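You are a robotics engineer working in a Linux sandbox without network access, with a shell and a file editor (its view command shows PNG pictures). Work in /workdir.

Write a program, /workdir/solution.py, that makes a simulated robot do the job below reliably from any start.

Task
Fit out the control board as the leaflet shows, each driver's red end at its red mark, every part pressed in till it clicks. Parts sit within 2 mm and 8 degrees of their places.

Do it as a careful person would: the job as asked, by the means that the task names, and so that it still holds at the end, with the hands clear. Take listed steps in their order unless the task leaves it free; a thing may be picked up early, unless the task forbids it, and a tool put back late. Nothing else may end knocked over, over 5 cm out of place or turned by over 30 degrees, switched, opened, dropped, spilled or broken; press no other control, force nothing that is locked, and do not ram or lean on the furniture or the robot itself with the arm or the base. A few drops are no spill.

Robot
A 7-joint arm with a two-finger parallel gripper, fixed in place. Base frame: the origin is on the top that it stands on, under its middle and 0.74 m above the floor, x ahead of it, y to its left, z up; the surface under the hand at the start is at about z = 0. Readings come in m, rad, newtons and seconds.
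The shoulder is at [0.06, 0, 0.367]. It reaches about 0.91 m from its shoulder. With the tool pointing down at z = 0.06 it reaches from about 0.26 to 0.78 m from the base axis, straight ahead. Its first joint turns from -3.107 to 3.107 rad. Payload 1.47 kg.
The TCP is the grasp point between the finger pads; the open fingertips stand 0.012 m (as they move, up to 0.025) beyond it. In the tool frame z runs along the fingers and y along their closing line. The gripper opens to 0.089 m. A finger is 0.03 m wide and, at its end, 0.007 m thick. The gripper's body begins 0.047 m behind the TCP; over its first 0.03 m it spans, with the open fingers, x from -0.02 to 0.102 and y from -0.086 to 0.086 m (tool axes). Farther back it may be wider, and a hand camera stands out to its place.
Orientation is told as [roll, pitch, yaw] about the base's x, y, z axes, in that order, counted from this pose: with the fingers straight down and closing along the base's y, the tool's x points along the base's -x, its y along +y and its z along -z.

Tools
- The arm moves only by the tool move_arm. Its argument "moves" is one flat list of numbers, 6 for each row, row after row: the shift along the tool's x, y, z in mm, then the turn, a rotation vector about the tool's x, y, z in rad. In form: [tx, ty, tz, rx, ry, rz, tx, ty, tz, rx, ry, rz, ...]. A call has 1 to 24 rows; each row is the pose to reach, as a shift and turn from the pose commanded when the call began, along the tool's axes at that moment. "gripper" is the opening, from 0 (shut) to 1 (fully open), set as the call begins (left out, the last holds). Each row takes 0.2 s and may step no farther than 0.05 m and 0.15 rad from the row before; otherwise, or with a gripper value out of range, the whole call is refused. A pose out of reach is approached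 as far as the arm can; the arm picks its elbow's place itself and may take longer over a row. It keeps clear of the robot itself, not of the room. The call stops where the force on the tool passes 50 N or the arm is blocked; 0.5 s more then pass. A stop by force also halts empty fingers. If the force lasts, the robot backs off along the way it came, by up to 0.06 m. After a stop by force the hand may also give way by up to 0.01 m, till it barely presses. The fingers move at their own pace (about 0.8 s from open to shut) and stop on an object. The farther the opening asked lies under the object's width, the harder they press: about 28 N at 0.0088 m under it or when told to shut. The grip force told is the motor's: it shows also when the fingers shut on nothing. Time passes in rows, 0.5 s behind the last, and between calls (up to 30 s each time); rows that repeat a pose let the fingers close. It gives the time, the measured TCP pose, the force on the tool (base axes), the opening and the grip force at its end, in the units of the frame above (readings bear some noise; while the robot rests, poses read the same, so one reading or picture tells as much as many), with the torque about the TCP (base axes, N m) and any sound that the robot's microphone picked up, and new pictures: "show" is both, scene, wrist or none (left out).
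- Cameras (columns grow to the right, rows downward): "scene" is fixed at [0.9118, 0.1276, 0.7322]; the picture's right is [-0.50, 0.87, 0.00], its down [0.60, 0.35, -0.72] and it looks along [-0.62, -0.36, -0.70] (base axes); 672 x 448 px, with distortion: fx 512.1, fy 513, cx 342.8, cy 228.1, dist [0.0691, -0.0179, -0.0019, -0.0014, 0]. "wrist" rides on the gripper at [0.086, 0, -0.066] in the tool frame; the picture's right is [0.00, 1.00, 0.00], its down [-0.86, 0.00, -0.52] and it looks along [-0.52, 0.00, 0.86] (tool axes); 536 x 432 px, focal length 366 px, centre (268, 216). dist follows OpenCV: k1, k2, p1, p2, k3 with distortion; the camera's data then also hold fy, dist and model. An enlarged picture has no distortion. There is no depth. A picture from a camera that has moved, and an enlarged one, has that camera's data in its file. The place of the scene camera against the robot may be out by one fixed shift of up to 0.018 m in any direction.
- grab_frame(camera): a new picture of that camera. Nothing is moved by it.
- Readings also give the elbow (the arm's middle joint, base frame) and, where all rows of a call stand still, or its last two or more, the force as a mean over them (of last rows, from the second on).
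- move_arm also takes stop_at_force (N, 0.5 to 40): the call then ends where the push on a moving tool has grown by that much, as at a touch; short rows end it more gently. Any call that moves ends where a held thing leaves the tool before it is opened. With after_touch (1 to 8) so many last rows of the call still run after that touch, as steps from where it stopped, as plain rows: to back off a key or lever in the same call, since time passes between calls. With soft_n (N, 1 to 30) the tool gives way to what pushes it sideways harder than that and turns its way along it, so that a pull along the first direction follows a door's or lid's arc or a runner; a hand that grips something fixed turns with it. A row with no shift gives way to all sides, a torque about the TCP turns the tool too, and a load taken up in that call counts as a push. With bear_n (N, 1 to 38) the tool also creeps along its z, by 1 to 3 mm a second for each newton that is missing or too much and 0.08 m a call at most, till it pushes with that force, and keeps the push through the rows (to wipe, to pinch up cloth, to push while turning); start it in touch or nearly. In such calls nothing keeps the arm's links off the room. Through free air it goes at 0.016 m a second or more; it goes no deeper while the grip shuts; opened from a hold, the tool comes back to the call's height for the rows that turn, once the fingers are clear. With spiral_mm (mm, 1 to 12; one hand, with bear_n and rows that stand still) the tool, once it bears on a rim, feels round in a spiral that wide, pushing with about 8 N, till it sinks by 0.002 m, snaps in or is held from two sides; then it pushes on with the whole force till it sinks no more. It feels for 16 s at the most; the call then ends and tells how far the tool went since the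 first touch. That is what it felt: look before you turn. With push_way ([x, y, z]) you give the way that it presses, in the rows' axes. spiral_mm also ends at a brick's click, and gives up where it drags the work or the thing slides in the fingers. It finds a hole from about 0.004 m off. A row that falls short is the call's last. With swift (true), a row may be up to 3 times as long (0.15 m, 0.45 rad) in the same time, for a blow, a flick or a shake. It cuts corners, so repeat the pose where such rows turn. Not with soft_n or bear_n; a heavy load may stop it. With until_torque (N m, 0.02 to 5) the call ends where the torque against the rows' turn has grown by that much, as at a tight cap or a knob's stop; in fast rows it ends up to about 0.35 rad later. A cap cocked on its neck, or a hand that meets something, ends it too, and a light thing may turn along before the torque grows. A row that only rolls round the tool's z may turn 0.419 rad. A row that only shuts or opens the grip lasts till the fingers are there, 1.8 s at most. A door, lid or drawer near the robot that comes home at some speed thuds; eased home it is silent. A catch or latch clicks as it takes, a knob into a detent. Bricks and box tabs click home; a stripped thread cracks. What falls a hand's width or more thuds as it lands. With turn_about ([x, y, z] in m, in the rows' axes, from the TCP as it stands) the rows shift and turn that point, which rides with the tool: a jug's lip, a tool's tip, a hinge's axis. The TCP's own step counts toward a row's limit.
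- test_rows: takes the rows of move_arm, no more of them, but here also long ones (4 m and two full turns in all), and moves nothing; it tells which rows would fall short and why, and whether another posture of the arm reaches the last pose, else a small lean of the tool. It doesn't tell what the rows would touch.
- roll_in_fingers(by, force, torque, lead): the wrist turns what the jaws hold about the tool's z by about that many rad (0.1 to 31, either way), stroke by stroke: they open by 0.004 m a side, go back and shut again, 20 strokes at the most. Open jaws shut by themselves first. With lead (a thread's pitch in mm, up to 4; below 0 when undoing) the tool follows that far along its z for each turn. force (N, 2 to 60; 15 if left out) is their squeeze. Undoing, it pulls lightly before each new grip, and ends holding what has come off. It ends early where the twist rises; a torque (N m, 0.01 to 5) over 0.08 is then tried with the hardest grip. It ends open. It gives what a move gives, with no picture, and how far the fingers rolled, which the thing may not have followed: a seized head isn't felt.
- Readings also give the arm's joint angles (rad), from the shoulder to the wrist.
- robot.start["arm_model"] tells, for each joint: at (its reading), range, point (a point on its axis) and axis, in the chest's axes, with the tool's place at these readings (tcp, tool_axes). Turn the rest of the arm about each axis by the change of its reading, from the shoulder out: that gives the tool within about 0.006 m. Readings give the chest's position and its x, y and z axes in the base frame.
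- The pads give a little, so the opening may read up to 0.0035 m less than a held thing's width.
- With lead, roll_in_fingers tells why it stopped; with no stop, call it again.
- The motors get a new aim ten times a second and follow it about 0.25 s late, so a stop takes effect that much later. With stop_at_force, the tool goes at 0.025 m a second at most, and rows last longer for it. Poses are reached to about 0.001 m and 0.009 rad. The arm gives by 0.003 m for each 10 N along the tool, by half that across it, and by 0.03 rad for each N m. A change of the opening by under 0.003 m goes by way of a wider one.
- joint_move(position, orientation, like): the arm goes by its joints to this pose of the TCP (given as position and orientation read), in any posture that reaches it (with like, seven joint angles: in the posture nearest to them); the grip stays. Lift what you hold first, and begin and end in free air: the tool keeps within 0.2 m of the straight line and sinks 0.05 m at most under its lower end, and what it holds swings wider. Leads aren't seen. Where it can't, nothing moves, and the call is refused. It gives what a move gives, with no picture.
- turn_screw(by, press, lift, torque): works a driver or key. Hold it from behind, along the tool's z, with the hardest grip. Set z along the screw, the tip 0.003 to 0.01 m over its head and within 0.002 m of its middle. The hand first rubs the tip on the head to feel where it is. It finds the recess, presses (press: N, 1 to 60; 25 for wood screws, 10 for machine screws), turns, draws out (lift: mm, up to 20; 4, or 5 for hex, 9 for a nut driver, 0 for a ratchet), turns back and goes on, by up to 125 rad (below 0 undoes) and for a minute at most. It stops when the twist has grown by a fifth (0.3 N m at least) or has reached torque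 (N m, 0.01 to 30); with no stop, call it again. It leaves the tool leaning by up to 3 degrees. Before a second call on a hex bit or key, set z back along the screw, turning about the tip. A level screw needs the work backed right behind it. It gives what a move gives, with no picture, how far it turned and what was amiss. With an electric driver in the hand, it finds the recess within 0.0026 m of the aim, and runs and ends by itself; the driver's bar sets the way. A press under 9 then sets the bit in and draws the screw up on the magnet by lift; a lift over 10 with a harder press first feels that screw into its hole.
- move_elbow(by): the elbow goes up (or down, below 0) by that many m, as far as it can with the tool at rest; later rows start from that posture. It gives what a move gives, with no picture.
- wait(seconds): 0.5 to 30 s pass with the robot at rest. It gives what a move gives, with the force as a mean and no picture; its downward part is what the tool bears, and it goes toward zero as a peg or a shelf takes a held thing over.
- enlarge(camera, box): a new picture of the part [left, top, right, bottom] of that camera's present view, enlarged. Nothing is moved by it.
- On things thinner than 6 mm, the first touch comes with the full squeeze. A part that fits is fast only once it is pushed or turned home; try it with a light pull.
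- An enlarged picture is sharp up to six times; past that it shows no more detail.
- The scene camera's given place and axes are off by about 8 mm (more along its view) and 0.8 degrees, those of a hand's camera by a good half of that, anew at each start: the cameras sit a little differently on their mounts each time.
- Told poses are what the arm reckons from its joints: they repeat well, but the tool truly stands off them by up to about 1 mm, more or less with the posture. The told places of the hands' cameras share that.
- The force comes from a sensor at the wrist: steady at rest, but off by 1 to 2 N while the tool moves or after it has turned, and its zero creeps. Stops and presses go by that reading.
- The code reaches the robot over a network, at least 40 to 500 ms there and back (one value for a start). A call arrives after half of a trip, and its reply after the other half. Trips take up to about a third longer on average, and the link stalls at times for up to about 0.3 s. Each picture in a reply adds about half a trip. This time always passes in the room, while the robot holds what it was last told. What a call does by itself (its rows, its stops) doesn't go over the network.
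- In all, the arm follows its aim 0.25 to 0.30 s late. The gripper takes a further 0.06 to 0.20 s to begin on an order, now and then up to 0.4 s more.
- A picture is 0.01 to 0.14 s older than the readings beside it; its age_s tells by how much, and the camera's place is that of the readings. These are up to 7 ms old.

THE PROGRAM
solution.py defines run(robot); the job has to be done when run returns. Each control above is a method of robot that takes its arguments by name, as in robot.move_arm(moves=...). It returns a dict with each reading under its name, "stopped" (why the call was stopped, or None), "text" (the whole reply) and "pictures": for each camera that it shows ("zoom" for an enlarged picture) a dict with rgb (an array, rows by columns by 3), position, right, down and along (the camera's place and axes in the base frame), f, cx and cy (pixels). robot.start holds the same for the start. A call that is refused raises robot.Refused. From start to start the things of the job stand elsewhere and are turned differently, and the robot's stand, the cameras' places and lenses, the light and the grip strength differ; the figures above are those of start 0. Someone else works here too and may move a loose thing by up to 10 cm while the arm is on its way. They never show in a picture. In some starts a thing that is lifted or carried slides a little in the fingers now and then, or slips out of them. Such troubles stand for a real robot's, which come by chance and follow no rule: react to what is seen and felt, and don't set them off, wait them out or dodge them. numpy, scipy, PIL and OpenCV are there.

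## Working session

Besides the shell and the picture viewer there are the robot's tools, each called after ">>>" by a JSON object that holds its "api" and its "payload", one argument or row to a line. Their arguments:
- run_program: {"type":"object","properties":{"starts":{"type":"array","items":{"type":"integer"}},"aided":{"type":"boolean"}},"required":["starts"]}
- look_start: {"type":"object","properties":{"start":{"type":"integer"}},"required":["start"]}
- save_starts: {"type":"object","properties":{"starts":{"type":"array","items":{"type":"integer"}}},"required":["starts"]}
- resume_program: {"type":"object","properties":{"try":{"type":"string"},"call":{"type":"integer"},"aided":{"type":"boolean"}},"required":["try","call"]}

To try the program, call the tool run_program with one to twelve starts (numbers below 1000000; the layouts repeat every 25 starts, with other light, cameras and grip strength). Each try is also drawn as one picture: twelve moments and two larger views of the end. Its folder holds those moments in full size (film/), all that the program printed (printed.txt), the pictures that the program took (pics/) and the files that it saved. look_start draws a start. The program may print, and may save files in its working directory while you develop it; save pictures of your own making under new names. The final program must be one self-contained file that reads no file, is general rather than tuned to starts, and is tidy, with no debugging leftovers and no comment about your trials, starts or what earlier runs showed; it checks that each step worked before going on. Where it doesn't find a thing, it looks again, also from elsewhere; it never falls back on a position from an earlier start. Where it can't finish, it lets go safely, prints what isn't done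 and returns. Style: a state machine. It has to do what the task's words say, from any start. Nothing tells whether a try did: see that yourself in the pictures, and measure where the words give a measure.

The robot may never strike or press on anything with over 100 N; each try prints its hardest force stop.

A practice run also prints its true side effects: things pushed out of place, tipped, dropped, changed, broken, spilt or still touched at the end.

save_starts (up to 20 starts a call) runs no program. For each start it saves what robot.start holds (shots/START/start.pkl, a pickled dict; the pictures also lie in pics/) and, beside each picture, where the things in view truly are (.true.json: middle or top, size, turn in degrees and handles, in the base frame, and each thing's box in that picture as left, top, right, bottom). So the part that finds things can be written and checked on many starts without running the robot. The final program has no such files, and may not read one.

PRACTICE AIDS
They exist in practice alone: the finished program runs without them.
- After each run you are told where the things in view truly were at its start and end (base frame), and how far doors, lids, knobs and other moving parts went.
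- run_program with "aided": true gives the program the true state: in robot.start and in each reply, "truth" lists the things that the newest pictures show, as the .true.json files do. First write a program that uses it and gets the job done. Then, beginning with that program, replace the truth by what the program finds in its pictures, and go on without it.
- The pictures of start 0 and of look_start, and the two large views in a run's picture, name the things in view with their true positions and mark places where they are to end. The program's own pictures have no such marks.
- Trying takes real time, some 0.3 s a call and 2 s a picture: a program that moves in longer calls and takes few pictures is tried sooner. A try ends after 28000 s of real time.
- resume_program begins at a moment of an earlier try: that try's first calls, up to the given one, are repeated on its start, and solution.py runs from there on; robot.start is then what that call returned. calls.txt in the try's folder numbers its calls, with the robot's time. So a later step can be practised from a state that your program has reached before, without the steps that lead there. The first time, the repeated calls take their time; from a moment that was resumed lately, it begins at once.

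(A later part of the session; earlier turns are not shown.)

View /workdir/tmp/m_scene0.png

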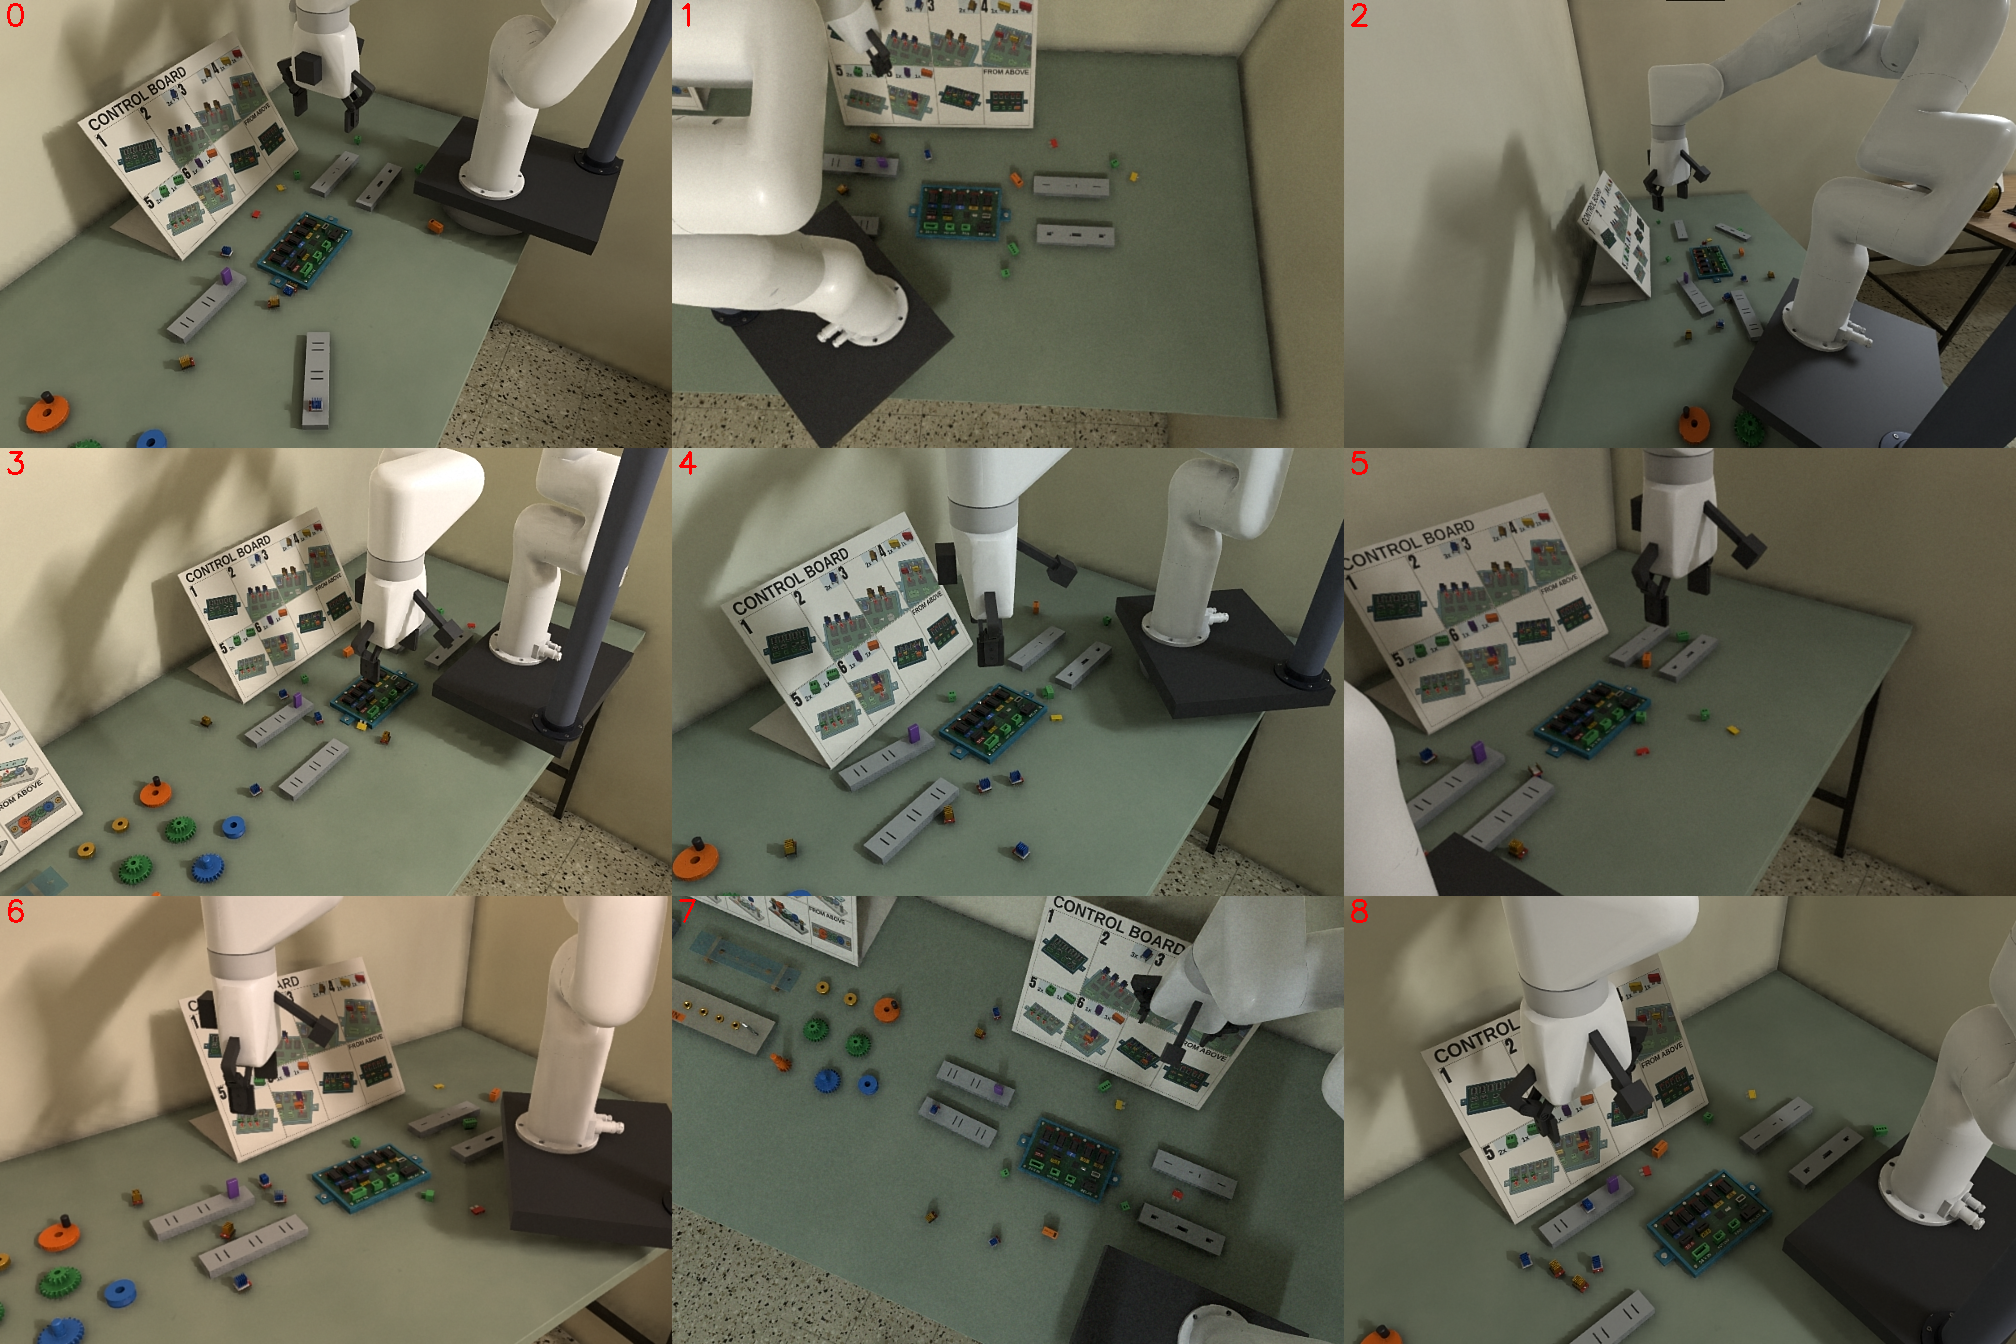

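```bash
cd /workdir; sed -n 150,520p tmp/all.txt | awk '/==/ || ($0 !~ /rack|gear|pulley/)' | cut -c1-82 | awk '/==/ || !/tilt   0/ || /leaflet/ || /r=0\.[12]/ || /r=0\.[78]/ || /stick/'
```

```text
   blade fuse               0.420  -0.161  0.002 r=0.45 yaw   -42 tilt  87 [0.019,
   blade fuse               0.534   0.112  0.002 r=0.55 yaw    -3 tilt  87 [0.019,
   extruder driver          0.652   0.265  0.012 r=0.70 yaw  -162 tilt   0 [0.015,
   firmware stick           0.642   0.029  0.027 r=0.64 yaw  -137 tilt   0 [0.018,
   narrow terminal plug     0.364  -0.061  0.008 r=0.37 yaw   -60 tilt  90 [0.013,
== start 10 [0.4168, 0.1768, 0.352] [0.0, -0.002, -0.002] scene [-0.2015 -0.2727  
   axis driver              0.231   0.004  0.020 r=0.23 yaw   -68 tilt   0 [0.015,
   bed relay                0.558  -0.056  0.015 r=0.56 yaw   116 tilt  90 [0.029,
   blade fuse               0.397  -0.161  0.002 r=0.43 yaw   133 tilt  87 [0.019,
   blade fuse               0.644  -0.115  0.002 r=0.65 yaw   137 tilt  87 [0.019,
   extruder driver          0.251  -0.044  0.020 r=0.25 yaw   112 tilt   0 [0.015,
   firmware stick           0.443   0.037  0.027 r=0.44 yaw   -45 tilt   0 [0.018,
   narrow terminal plug     0.755  -0.348  0.010 r=0.83 yaw  -124 tilt   0 [0.013,
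== start 11 [0.4169, -0.2003, 0.3311] [0.002, 0.002, -0.003] scene [ 0.2636 -0.867
   axis driver              0.248   0.133  0.012 r=0.28 yaw    93 tilt   0 [0.015,
   axis driver              0.267  -0.047  0.012 r=0.27 yaw    78 tilt   0 [0.015,
   blade fuse               0.519  -0.182  0.002 r=0.55 yaw  -162 tilt  87 [0.019,
   blade fuse               0.655  -0.393  0.002 r=0.76 yaw   -66 tilt  87 [0.019,
   control board leaflet    0.624  -0.021  0.133 r=0.62 yaw   -58 tilt   0 [0.42, 
   extruder driver          0.219  -0.115  0.012 r=0.25 yaw  -153 tilt   0 [0.015,
   firmware stick           0.280   0.029  0.027 r=0.28 yaw   -47 tilt   0 [0.018,
== start 12 [0.4623, 0.0213, 0.2578] [0.002, 0.0, 0.0] scene [0.071  0.6434 0.6956
   axis driver              0.223  -0.048  0.012 r=0.23 yaw   165 tilt   0 [0.015,
   axis driver              0.229   0.068  0.020 r=0.24 yaw   -58 tilt   0 [0.015,
   blade fuse               0.464  -0.239  0.002 r=0.52 yaw    90 tilt  87 [0.019,
   blade fuse               0.497  -0.138  0.015 r=0.52 yaw  -123 tilt  96 [0.019,
   control board leaflet    0.682   0.100  0.133 r=0.69 yaw   -42 tilt   0 [0.42, 
   extruder driver          0.257   0.024  0.020 r=0.26 yaw   122 tilt   0 [0.015,
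   firmware stick           0.423   0.086  0.027 r=0.43 yaw   -41 tilt   0 [0.018,
   wide terminal plug       0.804  -0.174  0.010 r=0.82 yaw   106 tilt   0 [0.023,
== start 13 [0.4534, -0.0925, 0.2894] [0.001, 0.0, 0.0] scene [ 0.2987 -0.6235  1.
   blade fuse               0.685  -0.148  0.002 r=0.70 yaw    59 tilt  87 [0.019,
   blade fuse               0.808  -0.243  0.002 r=0.84 yaw    69 tilt  87 [0.019,
   control board leaflet    0.750   0.033  0.133 r=0.75 yaw   -45 tilt   0 [0.42, 
   firmware stick           0.509   0.009  0.027 r=0.51 yaw   -19 tilt   0 [0.018,
   narrow terminal plug     0.704  -0.488  0.010 r=0.86 yaw   175 tilt   0 [0.013,
   wide terminal plug       0.752  -0.465  0.010 r=0.88 yaw  -100 tilt   0 [0.023,
== start 14 [0.2767, 0.393, 0.3207] [0.0, 0.0, 0.0] scene [-0.2033  0.7631  0.6549
   blade fuse               0.406  -0.090  0.002 r=0.42 yaw   -57 tilt  87 [0.019,
   blade fuse               0.408  -0.041  0.002 r=0.41 yaw  -177 tilt  87 [0.019,
   control board leaflet    0.547   0.244  0.133 r=0.60 yaw   -94 tilt   0 [0.42, 
   firmware stick           0.356   0.259  0.027 r=0.44 yaw   -93 tilt   0 [0.018,
   hand wheel               0.415   0.605  0.016 r=0.73 yaw   -50 tilt   0 [0.054,
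== start 15 [0.4777, -0.1862, 0.2569] [0.0, -0.002, 0.0] scene [-0.172  -0.2447  0
   bed relay                0.565  -0.143  0.015 r=0.58 yaw  -129 tilt  90 [0.029,
   blade fuse               0.408  -0.245  0.002 r=0.48 yaw    80 tilt  87 [0.019,
   blade fuse               0.726  -0.464  0.002 r=0.86 yaw     1 tilt  87 [0.019,
   control board leaflet    0.678   0.059  0.133 r=0.68 yaw   -42 tilt   0 [0.42, 
   firmware stick           0.491   0.026  0.027 r=0.49 yaw   -50 tilt   0 [0.018,
   narrow terminal plug     0.480  -0.269  0.008 r=0.55 yaw  -154 tilt  90 [0.013,
   wide terminal plug       0.568  -0.100  0.008 r=0.58 yaw  -179 tilt  90 [0.023,
== start 16 [0.3761, -0.3411, 0.3362] [-0.003, 0.0, 0.005] scene [0.5856 0.5203 0.
   axis driver              0.369   0.024  0.007 r=0.37 yaw   -47 tilt  99 [0.015,
   blade fuse               0.410  -0.188  0.002 r=0.45 yaw    42 tilt  87 [0.019,
   control board leaflet    0.454  -0.332  0.133 r=0.56 yaw  -137 tilt   0 [0.42, 
   extruder driver          0.385   0.173  0.010 r=0.42 yaw  -133 tilt  97 [0.015,
   firmware stick           0.455   0.045  0.027 r=0.46 yaw  -131 tilt   0 [0.018,
   wide terminal plug       0.141  -0.140  0.010 r=0.20 yaw   -41 tilt   0 [0.023,
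== start 17 [0.4615, -0.0366, 0.3058] [0.0, 0.0, 0.002] scene [ 0.047  -0.3194  1.
   axis driver              0.285   0.000  0.012 r=0.28 yaw   100 tilt   0 [0.015,
   blade fuse               0.399  -0.450  0.002 r=0.60 yaw   -91 tilt  87 [0.019,
   blade fuse               0.406  -0.408  0.002 r=0.58 yaw    73 tilt  87 [0.019,
   extruder driver          0.230   0.003  0.012 r=0.23 yaw   108 tilt   0 [0.015,
   firmware stick           0.340  -0.187  0.027 r=0.39 yaw   -90 tilt   0 [0.018,
   narrow terminal plug     0.148  -0.695  0.010 r=0.71 yaw    65 tilt   0 [0.013,
== start 18 [0.3425, 0.3013, 0.3129] [0.0, 0.0, 0.0] scene [ 0.2194 -0.3487  0.981
   blade fuse               0.545  -0.081  0.002 r=0.55 yaw   131 tilt  87 [0.019,
   blade fuse               0.638  -0.068  0.002 r=0.64 yaw  -143 tilt  87 [0.019,
   extruder driver          0.239  -0.022  0.012 r=0.24 yaw    56 tilt   0 [0.015,
   firmware stick           0.424   0.107  0.027 r=0.44 yaw   -46 tilt   0 [0.018,
   wide terminal plug       0.772  -0.227  0.010 r=0.80 yaw    25 tilt   0 [0.023,
== start 19 [0.0949, 0.4706, 0.2695] [0.0, 0.0, 0.0] scene [-0.0752  1.0004  0.669
   blade fuse               0.289   0.115  0.002 r=0.31 yaw  -115 tilt  87 [0.019,
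   blade fuse               0.397   0.204  0.002 r=0.45 yaw   -90 tilt  87 [0.019,
   firmware stick           0.413   0.495  0.027 r=0.64 yaw   -83 tilt   0 [0.018,
   narrow terminal plug     0.149   0.185  0.010 r=0.24 yaw   -35 tilt   0 [0.013,
   narrow terminal plug     0.171   0.224  0.010 r=0.28 yaw    -9 tilt   0 [0.013,
== start 20 [0.4325, 0.1073, 0.3033] [0.0, 0.0, 0.0] scene [ 0.3254 -0.2661  0.945
   blade fuse               0.595  -0.079  0.002 r=0.60 yaw    27 tilt  87 [0.019,
   blade fuse               0.596  -0.165  0.002 r=0.62 yaw    44 tilt  87 [0.019,
   control board leaflet    0.721   0.011  0.133 r=0.72 yaw   -46 tilt   0 [0.42, 
   firmware stick           0.462   0.010  0.027 r=0.46 yaw   -60 tilt   0 [0.018,
   narrow terminal plug     0.723  -0.207  0.010 r=0.75 yaw    74 tilt   0 [0.013,
== start 21 [0.4479, -0.1158, 0.3408] [0.0, 0.0, 0.0] scene [ 0.0552 -0.6288  0.53
   axis driver              0.260  -0.085  0.012 r=0.27 yaw  -143 tilt   0 [0.015,
   blade fuse               0.593  -0.148  0.002 r=0.61 yaw   103 tilt  87 [0.019,
   blade fuse               0.753  -0.240  0.002 r=0.79 yaw   158 tilt  87 [0.019,
   control board leaflet    0.633   0.055  0.133 r=0.64 yaw   -44 tilt   0 [0.42, 
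   firmware stick           0.393   0.040  0.027 r=0.40 yaw   -55 tilt   0 [0.018,
   narrow terminal plug     0.616  -0.523  0.007 r=0.81 yaw   -60 tilt  90 [0.013,
   narrow terminal plug     0.641  -0.347  0.010 r=0.73 yaw  -135 tilt   0 [0.013,
== start 22 [0.5252, 0.0166, 0.3198] [0.0, -0.002, 0.002] scene [ 0.3471 -0.4929  
   blade fuse               0.614  -0.087  0.002 r=0.62 yaw    96 tilt  87 [0.019,
   blade fuse               0.675  -0.152  0.002 r=0.69 yaw    29 tilt  87 [0.019,
   control board leaflet    0.774   0.028  0.133 r=0.77 yaw   -44 tilt   0 [0.42, 
   extruder driver          0.279  -0.037  0.012 r=0.28 yaw   -62 tilt   0 [0.015,
   firmware stick           0.467   0.040  0.027 r=0.47 yaw   -44 tilt   0 [0.018,
   narrow terminal plug     0.593  -0.371  0.010 r=0.70 yaw   141 tilt   0 [0.013,
== start 23 [0.3641, -0.2186, 0.2869] [0.0, 0.0, 0.0] scene [-0.1446 -0.3352  0.94
   axis driver              0.181  -0.146  0.012 r=0.23 yaw    70 tilt   0 [0.015,
   blade fuse              -0.054  -0.685  0.002 r=0.69 yaw   -97 tilt  87 [0.019,
   blade fuse               0.250  -0.539  0.002 r=0.59 yaw  -121 tilt  87 [0.019,
   control board leaflet    0.464  -0.412  0.133 r=0.62 yaw   -88 tilt   0 [0.42, 
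   firmware stick           0.245  -0.272  0.027 r=0.37 yaw   -86 tilt   0 [0.018,
== start 24 [0.2818, 0.3768, 0.2705] [0.0, 0.0, 0.0] scene [0.4316 0.9449 0.6371] 
   blade fuse               0.281   0.159  0.002 r=0.32 yaw   135 tilt  87 [0.019,
   blade fuse               0.465  -0.022  0.002 r=0.47 yaw   -22 tilt  87 [0.019,
   extruder driver          0.653   0.283  0.012 r=0.71 yaw   120 tilt   0 [0.015,
   extruder driver          0.713   0.303  0.012 r=0.77 yaw   164 tilt   0 [0.015,
   firmware stick           0.690   0.097  0.027 r=0.70 yaw  -119 tilt   0 [0.018,
   narrow terminal plug     0.210   0.106  0.010 r=0.24 yaw    50 tilt   0 [0.013,
   wide terminal plug       0.320   0.065  0.007 r=0.33 yaw   -83 tilt  53 [0.023,
== start 25 [0.1447, -0.3359, 0.3095] [0.0, 0.0, 0.0] scene [0.8312 0.1409 0.8045]
   axis driver              0.434  -0.238  0.007 r=0.49 yaw  -180 tilt  99 [0.015,
   bed relay                0.151  -0.068  0.012 r=0.17 yaw  -105 tilt   0 [0.029,
   blade fuse               0.195  -0.423  0.002 r=0.47 yaw    57 tilt  87 [0.019,
   blade fuse               0.295  -0.416  0.002 r=0.51 yaw    15 tilt  87 [0.019,
   control board leaflet    0.267  -0.561  0.133 r=0.62 yaw  -179 tilt   0 [0.42, 
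   extruder driver          0.643  -0.296  0.012 r=0.71 yaw    54 tilt   0 [0.015,
   firmware stick           0.482  -0.343  0.027 r=0.59 yaw   178 tilt   0 [0.018,
   wide terminal plug      -0.013  -0.175  0.010 r=0.18 yaw    -4 tilt   0 [0.023,
== start 26 [0.5261, 0.0968, 0.2447] [0.0, -0.002, -0.002] scene [ 0.1562 -0.0904 
   blade fuse               0.572   0.058  0.002 r=0.57 yaw    65 tilt  87 [0.019,
   blade fuse               0.648  -0.122  0.002 r=0.66 yaw  -155 tilt  87 [0.019,
   control board leaflet    0.477   0.329  0.133 r=0.58 yaw   -43 tilt   0 [0.42, 
   firmware stick           0.260   0.258  0.027 r=0.37 yaw   -46 tilt   0 [0.018,
== start 27 [0.49, 0.2124, 0.2458] [0.0, 0.0, 0.0] scene [ 0.2743 -0.3378  0.9596]
   axis driver              0.253   0.045  0.012 r=0.26 yaw   -65 tilt   0 [0.015,
   axis driver              0.284  -0.049  0.012 r=0.29 yaw   -29 tilt   0 [0.015,
   blade fuse               0.495  -0.265  0.009 r=0.56 yaw    50 tilt 180 [0.019,
   blade fuse               0.498  -0.304  0.002 r=0.58 yaw  -111 tilt  87 [0.019,
   control board leaflet    0.678  -0.011  0.133 r=0.68 yaw   -46 tilt   0 [0.42, 
   firmware stick           0.414  -0.030  0.027 r=0.42 yaw   -27 tilt   0 [0.018,
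   narrow terminal plug     0.754  -0.289  0.010 r=0.81 yaw   160 tilt   0 [0.013,
   wide terminal plug       0.426  -0.438  0.008 r=0.61 yaw  -107 tilt  90 [0.023,
== start 28 [0.2575, 0.3042, 0.3388] [0.0, 0.002, 0.0] scene [-0.1554  0.8197  0.6
   blade fuse               0.232   0.324  0.008 r=0.40 yaw  -166 tilt 132 [0.019,
   blade fuse               0.240  -0.138  0.002 r=0.28 yaw    33 tilt  87 [0.019,
   control board leaflet    0.570   0.220  0.133 r=0.61 yaw   -90 tilt   0 [0.42, 
   extruder driver          0.488   0.524  0.012 r=0.72 yaw   -80 tilt   0 [0.015,
   firmware stick           0.370   0.371  0.027 r=0.52 yaw   -94 tilt   0 [0.018,
== start 29 [0.2731, 0.4227, 0.3173] [0.0, 0.0, 0.002] scene [0.2306 0.4764 1.0399
   blade fuse               0.310   0.112  0.002 r=0.33 yaw   177 tilt  87 [0.019,
   blade fuse               0.380  -0.212  0.002 r=0.44 yaw   -89 tilt  87 [0.019,
   extruder driver          0.740   0.345  0.012 r=0.82 yaw  -170 tilt   0 [0.015,
   firmware stick           0.567   0.156  0.027 r=0.59 yaw  -147 tilt   0 [0.018,
   wide terminal plug       0.314   0.047  0.008 r=0.32 yaw    94 tilt  90 [0.023,
```

View /workdir/tmp/m_scene1.png

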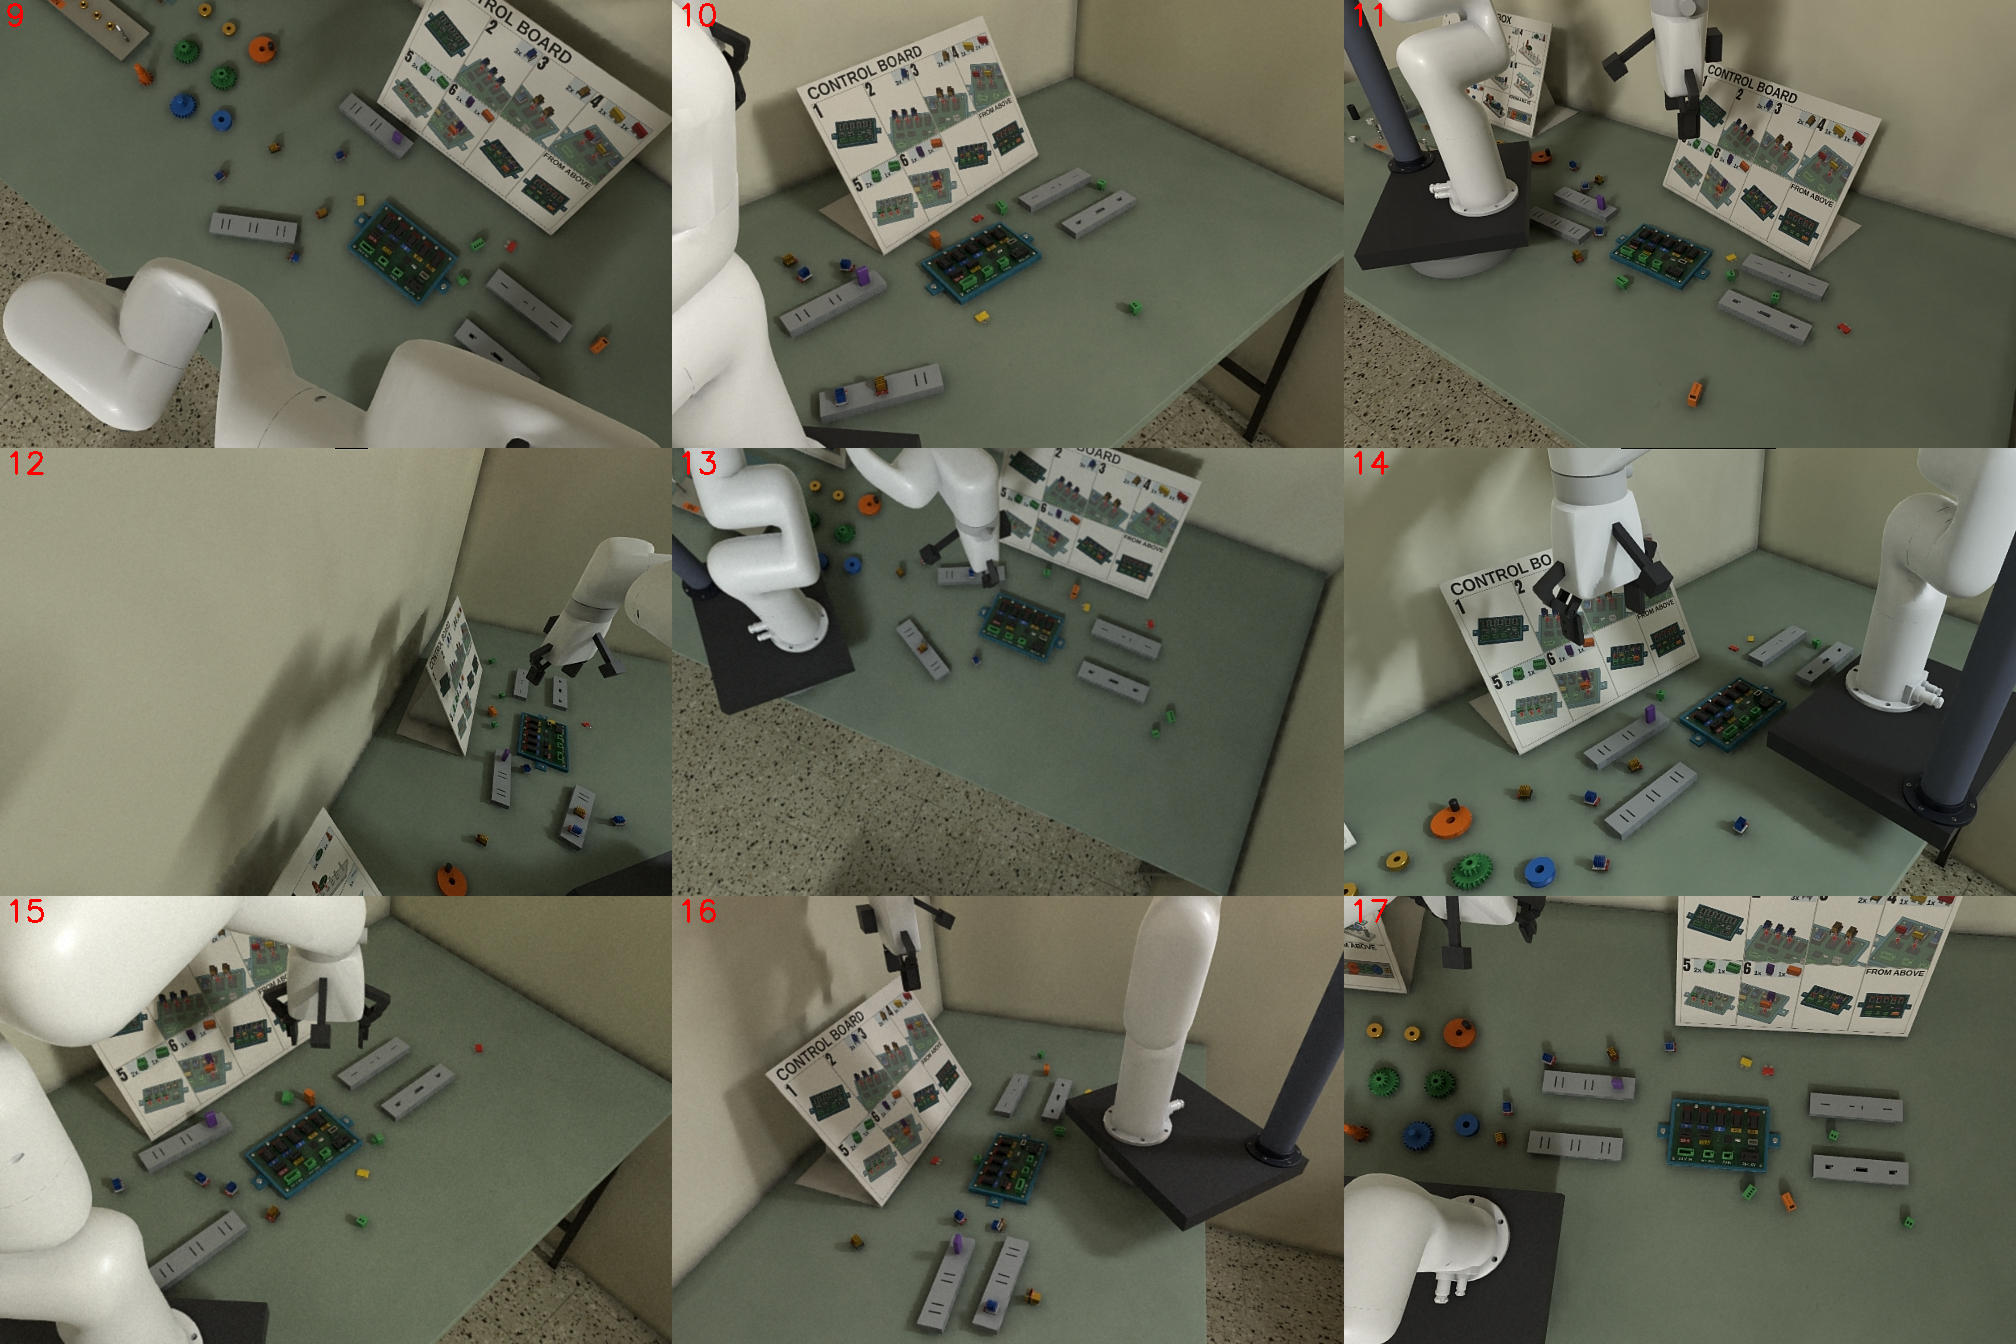

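View /workdir/tmp/m_scene2.png

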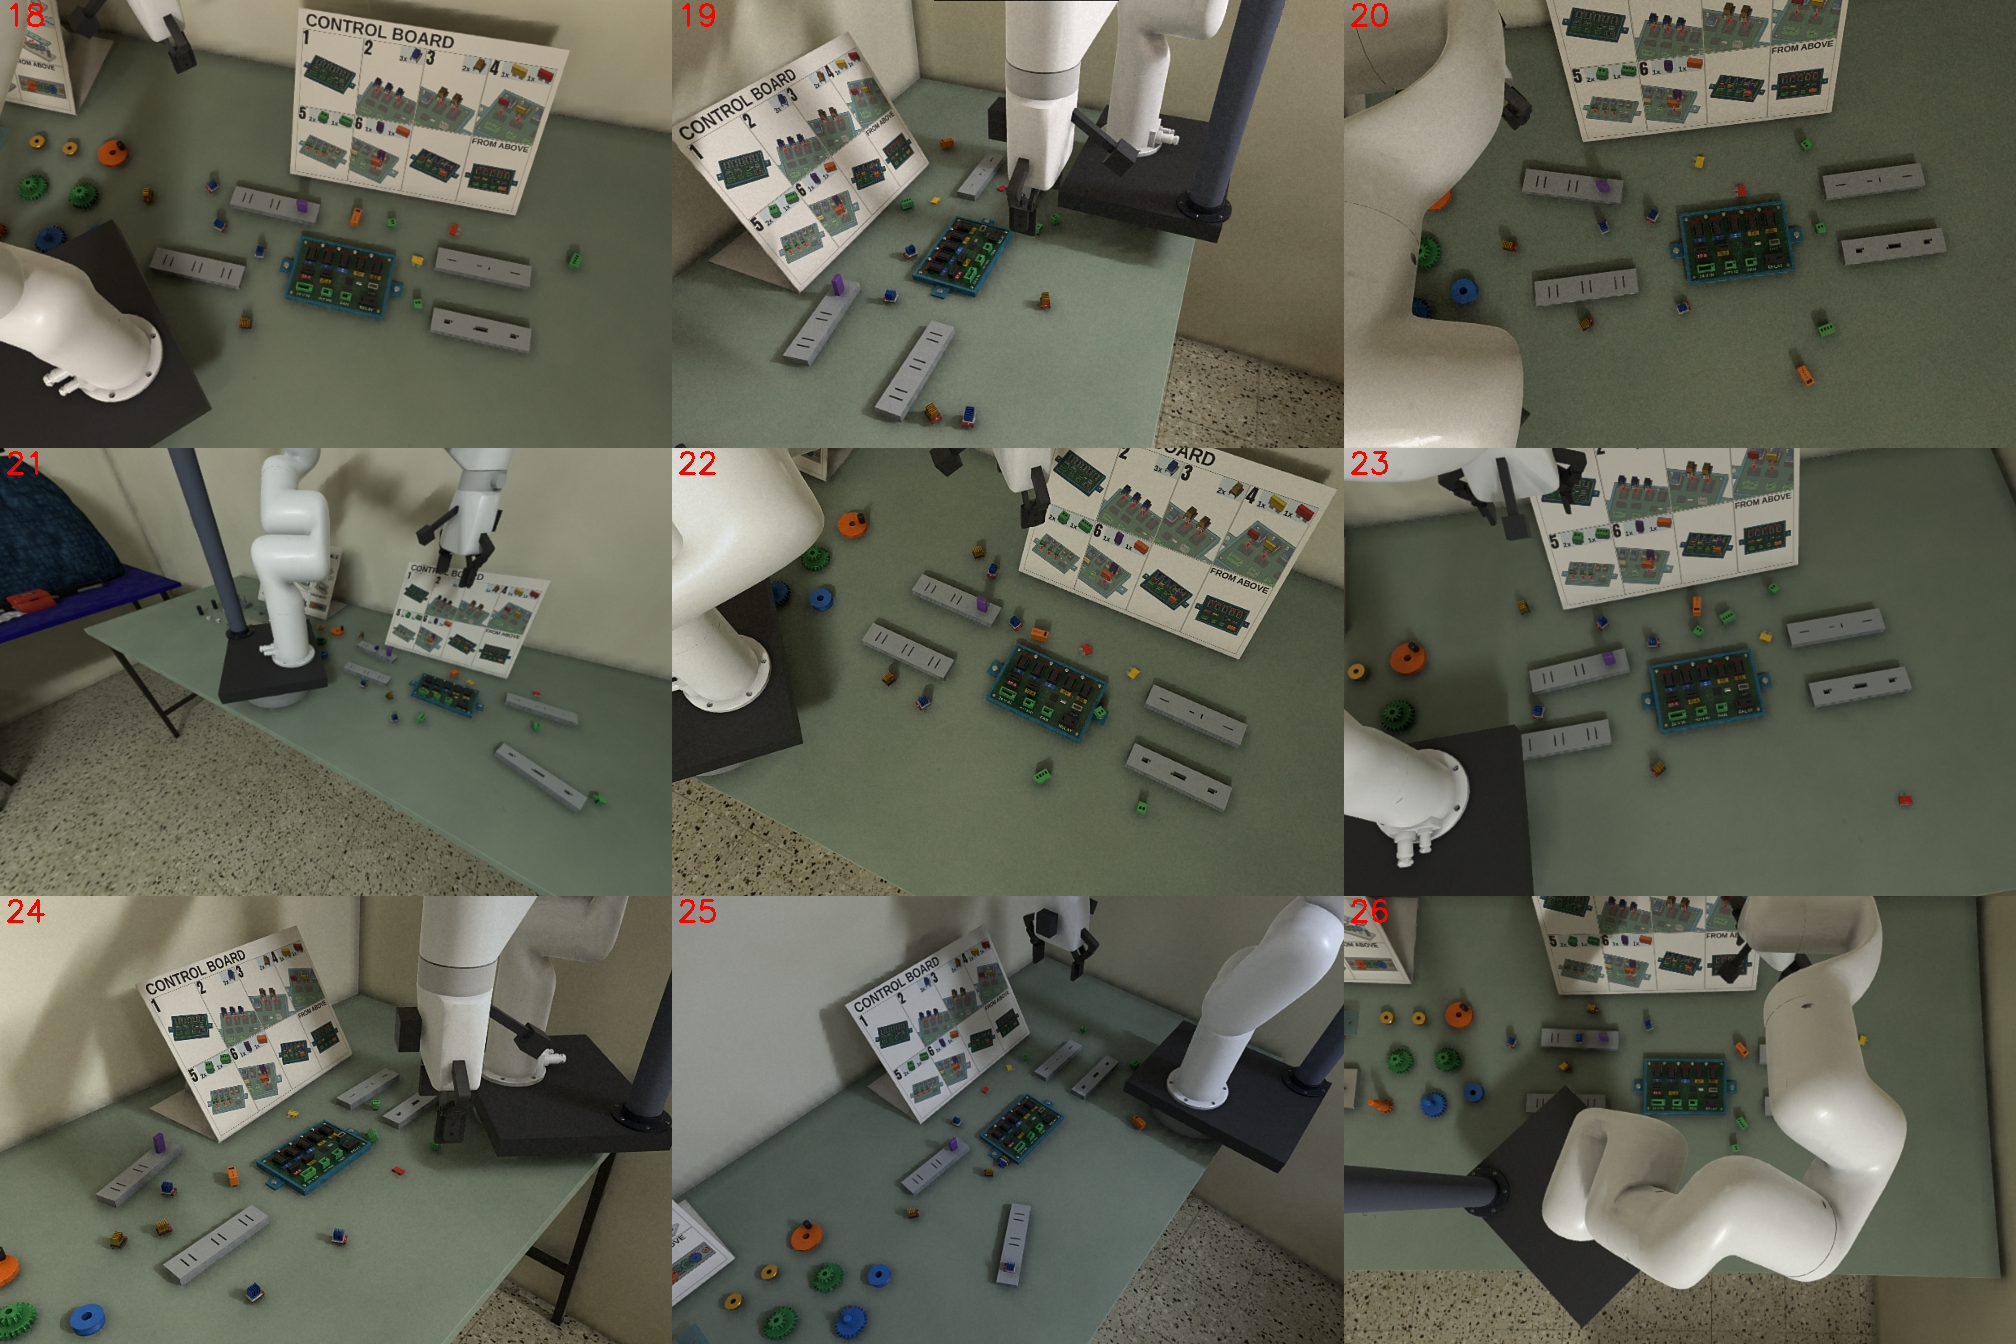

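```bash
cd /workdir; mkdir -p dev; cat > dev/base.py <<'E'
import numpy as np, pickle, time
from scipy.spatial.transform import Rotation as Rot
R0=np.diag([-1.,1.,-1.])
def rot_of(r): return Rot.from_euler('xyz',r['orientation']).as_matrix()@R0
def Rz(a): return Rot.from_euler('z',a).as_matrix()
def Ry(a): return Rot.from_euler('y',a).as_matrix()
def Rx(a): return Rot.from_euler('x',a).as_matrix()
CAM=np.array([0.086,0,-0.066]); ALONG=np.array([-0.5161,0,0.8565])
class B:
    def __init__(s,robot):
        s.r=robot; s.last=robot.start; s.shots=[]
    @property
    def p(s): return np.array(s.last['position'])
    @property
    def R(s): return rot_of(s.last)
    def go(s,p,R=None,step=0.04,astep=0.12,**kw):
        if R is None: R=s.R
        while True:
            d=s.R.T@(np.array(p)-s.p); w=Rot.from_matrix(s.R.T@R).as_rotvec()
            n=max(1,int(np.ceil(max(np.linalg.norm(d)/step,np.linalg.norm(w)/astep))))
            m=min(n,24)
            rows=[np.r_[d*1000*(i+1)/n,w*(i+1)/n] for i in range(m)]
            s.last=s.r.move_arm(moves=[float(x) for x in np.ravel(rows)],**kw)
            if s.last['stopped']: print('STOP',s.last['stopped']); break
            if m==n: break
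        return s.last
    def look(s,target,dist,yaw,pitch):
        # pitch: turn about tool y ; 0 = fingers down
        R=Rz(yaw)@Ry(pitch)@R0
        s.go(np.array(target)-R@(ALONG*dist+CAM),R)
    def snap(s,tag,box=None,cam='wrist'):
        t=time.time()
        r=s.r.grab_frame(camera=cam) if box is None else s.r.enlarge(camera=cam,box=[int(b) for b in box])
        pic=list(r['pictures'].values())[0]
        s.shots.append(dict(tag=tag,pic=pic,box=box,state={k:v for k,v in s.last.items() if k!='pictures'},reply={k:v for k,v in r.items() if k!='pictures'}))
        print(tag,pic['rgb'].shape,pic['f'],pic['cx'],pic['cy'],'%.1fs'%(time.time()-t))
        return pic
    def save(s): pickle.dump(s.shots,open('shots.pkl','wb'))
def proj(pic,P):
    d=np.array(P)-pic['position']; z=d@pic['along']
    return np.array([pic['cx']+pic['f']*(d@pic['right'])/z,pic['cy']+pic['f']*(d@pic['down'])/z])
E
cat dev/base.py > solution.py; cat >> solution.py <<'E'
def run(robot):
    import os,sys
    print(os.getcwd(),os.cpu_count(),sys.version, [a for a in dir(robot) if a[0]!='_'])
    b=B(robot)
    print(robot.start.keys())
    b.look([0.267,-0.54,0.133],0.40,-np.pi/2,-0.35)
    print(b.last['text'])
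    b.snap('leaf')
    print(b.shots[-1]['reply']['text'])
    for y in (70,210):
        for x in (70,270):
            b.snap('leafz',[x,y,x+200,y+160])
    print(b.shots[-1]['reply']['text'])
    b.look([0.34,-0.27,0.01],0.22,-np.pi/2,0.54)
    print(b.last['text'])
    b.snap('board')
    b.snap('boardz',[118,96,418,336])
    b.snap('scene',cam='scene')
    b.save()
E
```

```text
(no output)
```

>>> {"api": "run_program", "payload": {
  "starts": [0],
  "aided": true
}}

```text
start 0: the program ran to its end; ended at 7 s after 10 calls; force stops 0; side effects: none; picture: runs/004_start0/film.png
truly, at the start (base frame, m): axis driver middle [0.606, -0.075, 0.02], turned -150.0 degrees; extruder driver middle [0.475, -0.245, 0.012], turned -141.0 degrees; axis driver middle [0.434, -0.238, 0.007], turned -180.0 degrees; extruder driver middle [0.643, -0.296, 0.012], turned 54.0 degrees; axis driver middle [0.421, -0.397, 0.012], turned -165.0 degrees; firmware stick middle [0.482, -0.343, 0.027], turned 178.0 degrees; narrow terminal plug middle [0.149, -0.411, 0.01], turned -42.0 degrees; wide terminal plug middle [-0.013, -0.175, 0.01], turned -4.0 degrees; narrow terminal plug middle [-0.044, -0.357, 0.01], turned 16.0 degrees; blade fuse middle [0.195, -0.423, 0.002], turned 57.0 degrees; bed relay middle [0.151, -0.068, 0.012], turned -105.0 degrees; blade fuse middle [0.295, -0.416, 0.002], turned 15.0 degrees; module rack middle [0.085, -0.23, 0.008], turned 180.0 degrees; module rack middle [0.095, -0.34, 0.008], turned 180.0 degrees; control board leaflet middle [0.267, -0.561, 0.133], turned -179.0 degrees; module rack middle [0.534, -0.345, 0.008], turned 178.0 degrees
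truly, at the end (base frame, m): axis driver middle [0.606, -0.075, 0.02], turned -150.0 degrees; extruder driver middle [0.475, -0.245, 0.012], turned -141.0 degrees; axis driver middle [0.434, -0.238, 0.007], turned -180.0 degrees; extruder driver middle [0.643, -0.296, 0.012], turned 54.0 degrees; axis driver middle [0.421, -0.397, 0.012], turned -165.0 degrees; firmware stick middle [0.482, -0.343, 0.027], turned 178.0 degrees; wide terminal plug middle [-0.013, -0.175, 0.01], turned -4.0 degrees; narrow terminal plug middle [-0.044, -0.357, 0.01], turned 16.0 degrees; blade fuse middle [0.195, -0.423, 0.002], turned 57.0 degrees; bed relay middle [0.151, -0.068, 0.012], turned -105.0 degrees; blade fuse middle [0.295, -0.416, 0.002], turned 15.0 degrees; module rack middle [0.534, -0.345, 0.008], turned 178.0 degrees; control board leaflet middle [0.267, -0.561, 0.133], turned -179.0 degrees; module rack middle [0.095, -0.34, 0.008], turned 180.0 degrees; module rack middle [0.085, -0.23, 0.008], turned 180.0 degrees; module rack middle [0.561, -0.101, 0.008], turned -150.0 degrees
/workdir/runs/004_start0 2 3.13.15 (main, Aug  5 2026, 12:25:43) [GCC 15.3.0] ['Refused', 'start']
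dict_keys(['stopped', 'text', 'time_s', 'position', 'orientation', 'ft_force', 'wrist_torque', 'gripper_width', 'gripper_force', 'joint angles', 'elbow', 'chest position', 'chest axes', 'truth', 'pictures', 'arm_model'])
time_s: 3.4
position: [0.267, -0.332, 0.3509]
orientation: [-0.002, -0.353, -1.571]
ft_force: [0.4, 0.1, 0.2]
wrist_torque: [-0.12, 0.09, -0.16]
gripper_width: 0.0889
gripper_force: 0.0
joint angles: [-2.206, -1.093, 1.007, 2.466, 0.878, 1.157, 3.058]
elbow: [0.242, 0.173, 0.527]
joints allow a turn about the tool's z of: [0.175, -6.283]
chest position: [0.0001, -0.0001, 0.3671]
chest axes: [[1.0, 0.0, 0.0], [0.0, 1.0, 0.0], [0.0, 0.0, 1.0]]
leaf (432, 536, 3) 365.5 268.0 216.0 0.5s
taken
leafz (432, 536, 3) 979.4 530.6 392.9 0.4s
leafz (432, 536, 3) 979.4 -5.4 392.9 0.3s
leafz (432, 536, 3) 979.4 530.6 17.7 0.3s
leafz (432, 536, 3) 979.4 -5.4 17.7 0.4s
2.68 times; it has an f, cx and cy of its own
time_s: 6.3
position: [0.3401, -0.3089, 0.1299]
orientation: [0.003, 0.54, -1.567]
ft_force: [0.1, -0.4, 0.5]
wrist_torque: [-0.11, 0.0, -0.08]
gripper_width: 0.0889
gripper_force: 0.0
joint angles: [-3.058, -1.241, 1.754, 1.909, 1.211, 1.829, 2.95]
elbow: [0.344, -0.028, 0.453]
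joints allow a turn about the tool's z of: [0.175, -5.934]
chest position: [0.0001, -0.0001, 0.3671]
chest axes: [[1.0, -0.0001, 0.0], [0.0001, 1.0, 0.0], [0.0, 0.0, 1.0]]
board (432, 536, 3) 365.5 268.0 216.0 0.7s
boardz (432, 536, 3) 652.9 268.0 216.0 0.4s
scene (448, 672, 3) 512.1 342.8 228.1 0.6s
```

```bash
cd /workdir; ls runs/004_start0 runs/004_start0/pics runs/004_start0/film; cat runs/004_start0/calls.txt; cat > dev/m.py <<'E'
import sys, pickle, numpy as np, cv2
# usage: m.py run out cols idx...   montage of shots
S=pickle.load(open(sys.argv[1]+'/shots.pkl','rb'))
cols=int(sys.argv[3]); idx=[int(i) for i in sys.argv[4:]] or range(len(S))
ims=[]
for i in idx:
    im=np.zeros((432,536,3),np.uint8); a=S[i]['pic']['rgb'][:432,:536,::-1]; im[:a.shape[0],:a.shape[1]]=a
    cv2.putText(im,f"{i} {S[i]['tag']}",(3,14),0,0.5,(0,255,255),1); ims.append(im)
while len(ims)%cols: ims.append(np.zeros_like(ims[0]))
cv2.imwrite(sys.argv[2],np.vstack([np.hstack(ims[i:i+cols]) for i in range(0,len(ims),cols)]))
E
python3 dev/m.py runs/004_start0 tmp/a.png 3 1 2 5 3 4 6
```

```text
runs/004_start0:
calls.txt
film
film.png
pics
printed.txt
shots.pkl
solution.py

runs/004_start0/film:
00_0s.png
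01_0s.png
02_6s.png
03_6s.png
04_6s.png
05_6s.png
06_7s.png
07_7s.png
08_7s.png
09_7s.png
10_7s.png
11_7s.png

runs/004_start0/pics:
000_scene.json
000_scene.png
000_wrist.json
000_wrist.png
002_wrist.json
002_wrist.png
003_zoom.json
003_zoom.png
004_zoom.json
004_zoom.png
005_zoom.json
005_zoom.png
006_zoom.json
006_zoom.png
009_wrist.json
009_wrist.png
010_zoom.json
010_zoom.png
011_scene.json
011_scene.png
1 3.4 s move_arm
2 3.6 s grab_frame
3 3.7 s enlarge
4 3.8 s enlarge
5 3.9 s enlarge
6 4.0 s enlarge
7 6.3 s move_arm
8 6.3 s grab_frame
9 6.5 s enlarge
10 6.6 s grab_frame
```

View /workdir/tmp/a.png

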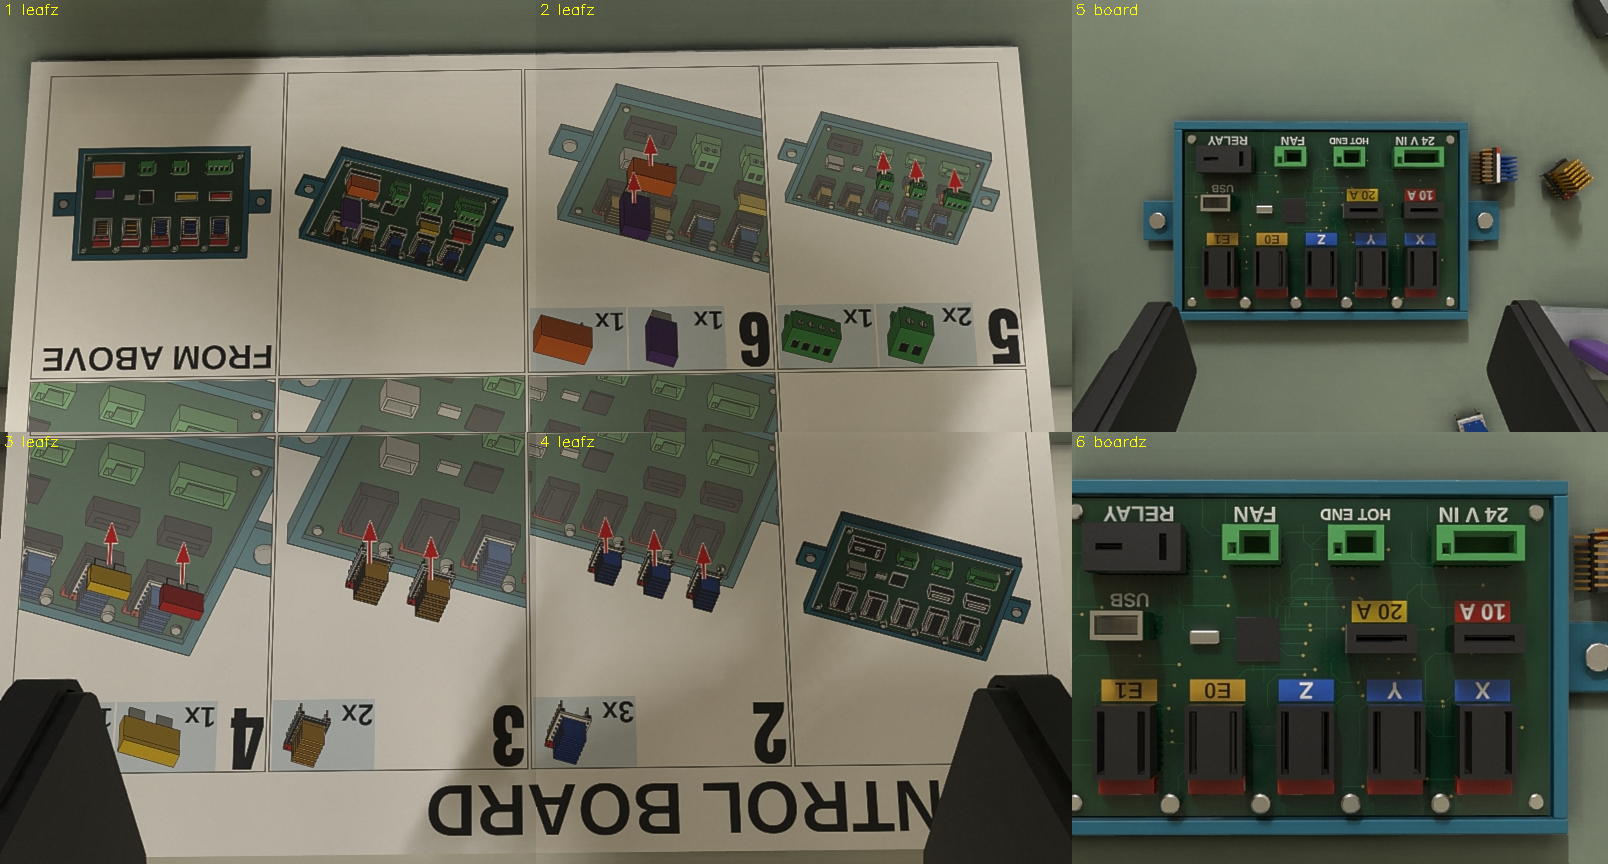

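```bash
cd /workdir; cat >> dev/base.py <<'E'
def zoom_at(b,tag,P,k=6.0):
    R=b.R; c=b.p+R@CAM
    pic=dict(position=c,along=R@ALONG,right=R@np.array([0,1.,0]),down=R@np.array([-0.8565,0,-0.5161]),f=365.5,cx=268,cy=216)
    u=proj(pic,P); w=536/k; h=432/k
    x=np.clip(u[0]-w/2,0,536-w); y=np.clip(u[1]-h/2,0,432-h)
    return b.snap(tag,[round(x),round(y),round(x+w),round(y+h)])
E
cat dev/base.py > solution.py; cat >> solution.py <<'E'
def run(robot):
    b=B(robot)
    b.go([0.38,-0.25,0.2])
    for name,P in [('drvlie',[0.434,-0.238,0.007]),('extr',[0.475,-0.245,0.012]),('stick',[0.482,-0.343,0.027]),('axis',[0.421,-0.397,0.012])]:
        for yaw,pitch in [(0,0.54),(0,-0.2),(-1.2,-0.2),(1.2,-0.1)]:
            if name=='axis' and yaw>0: yaw=-0.6
            b.look(P,0.2,yaw,pitch)
            zoom_at(b,name,P,5 if name!='stick' else 3.3)
    b.save()
E
```

```text
(no output)
```

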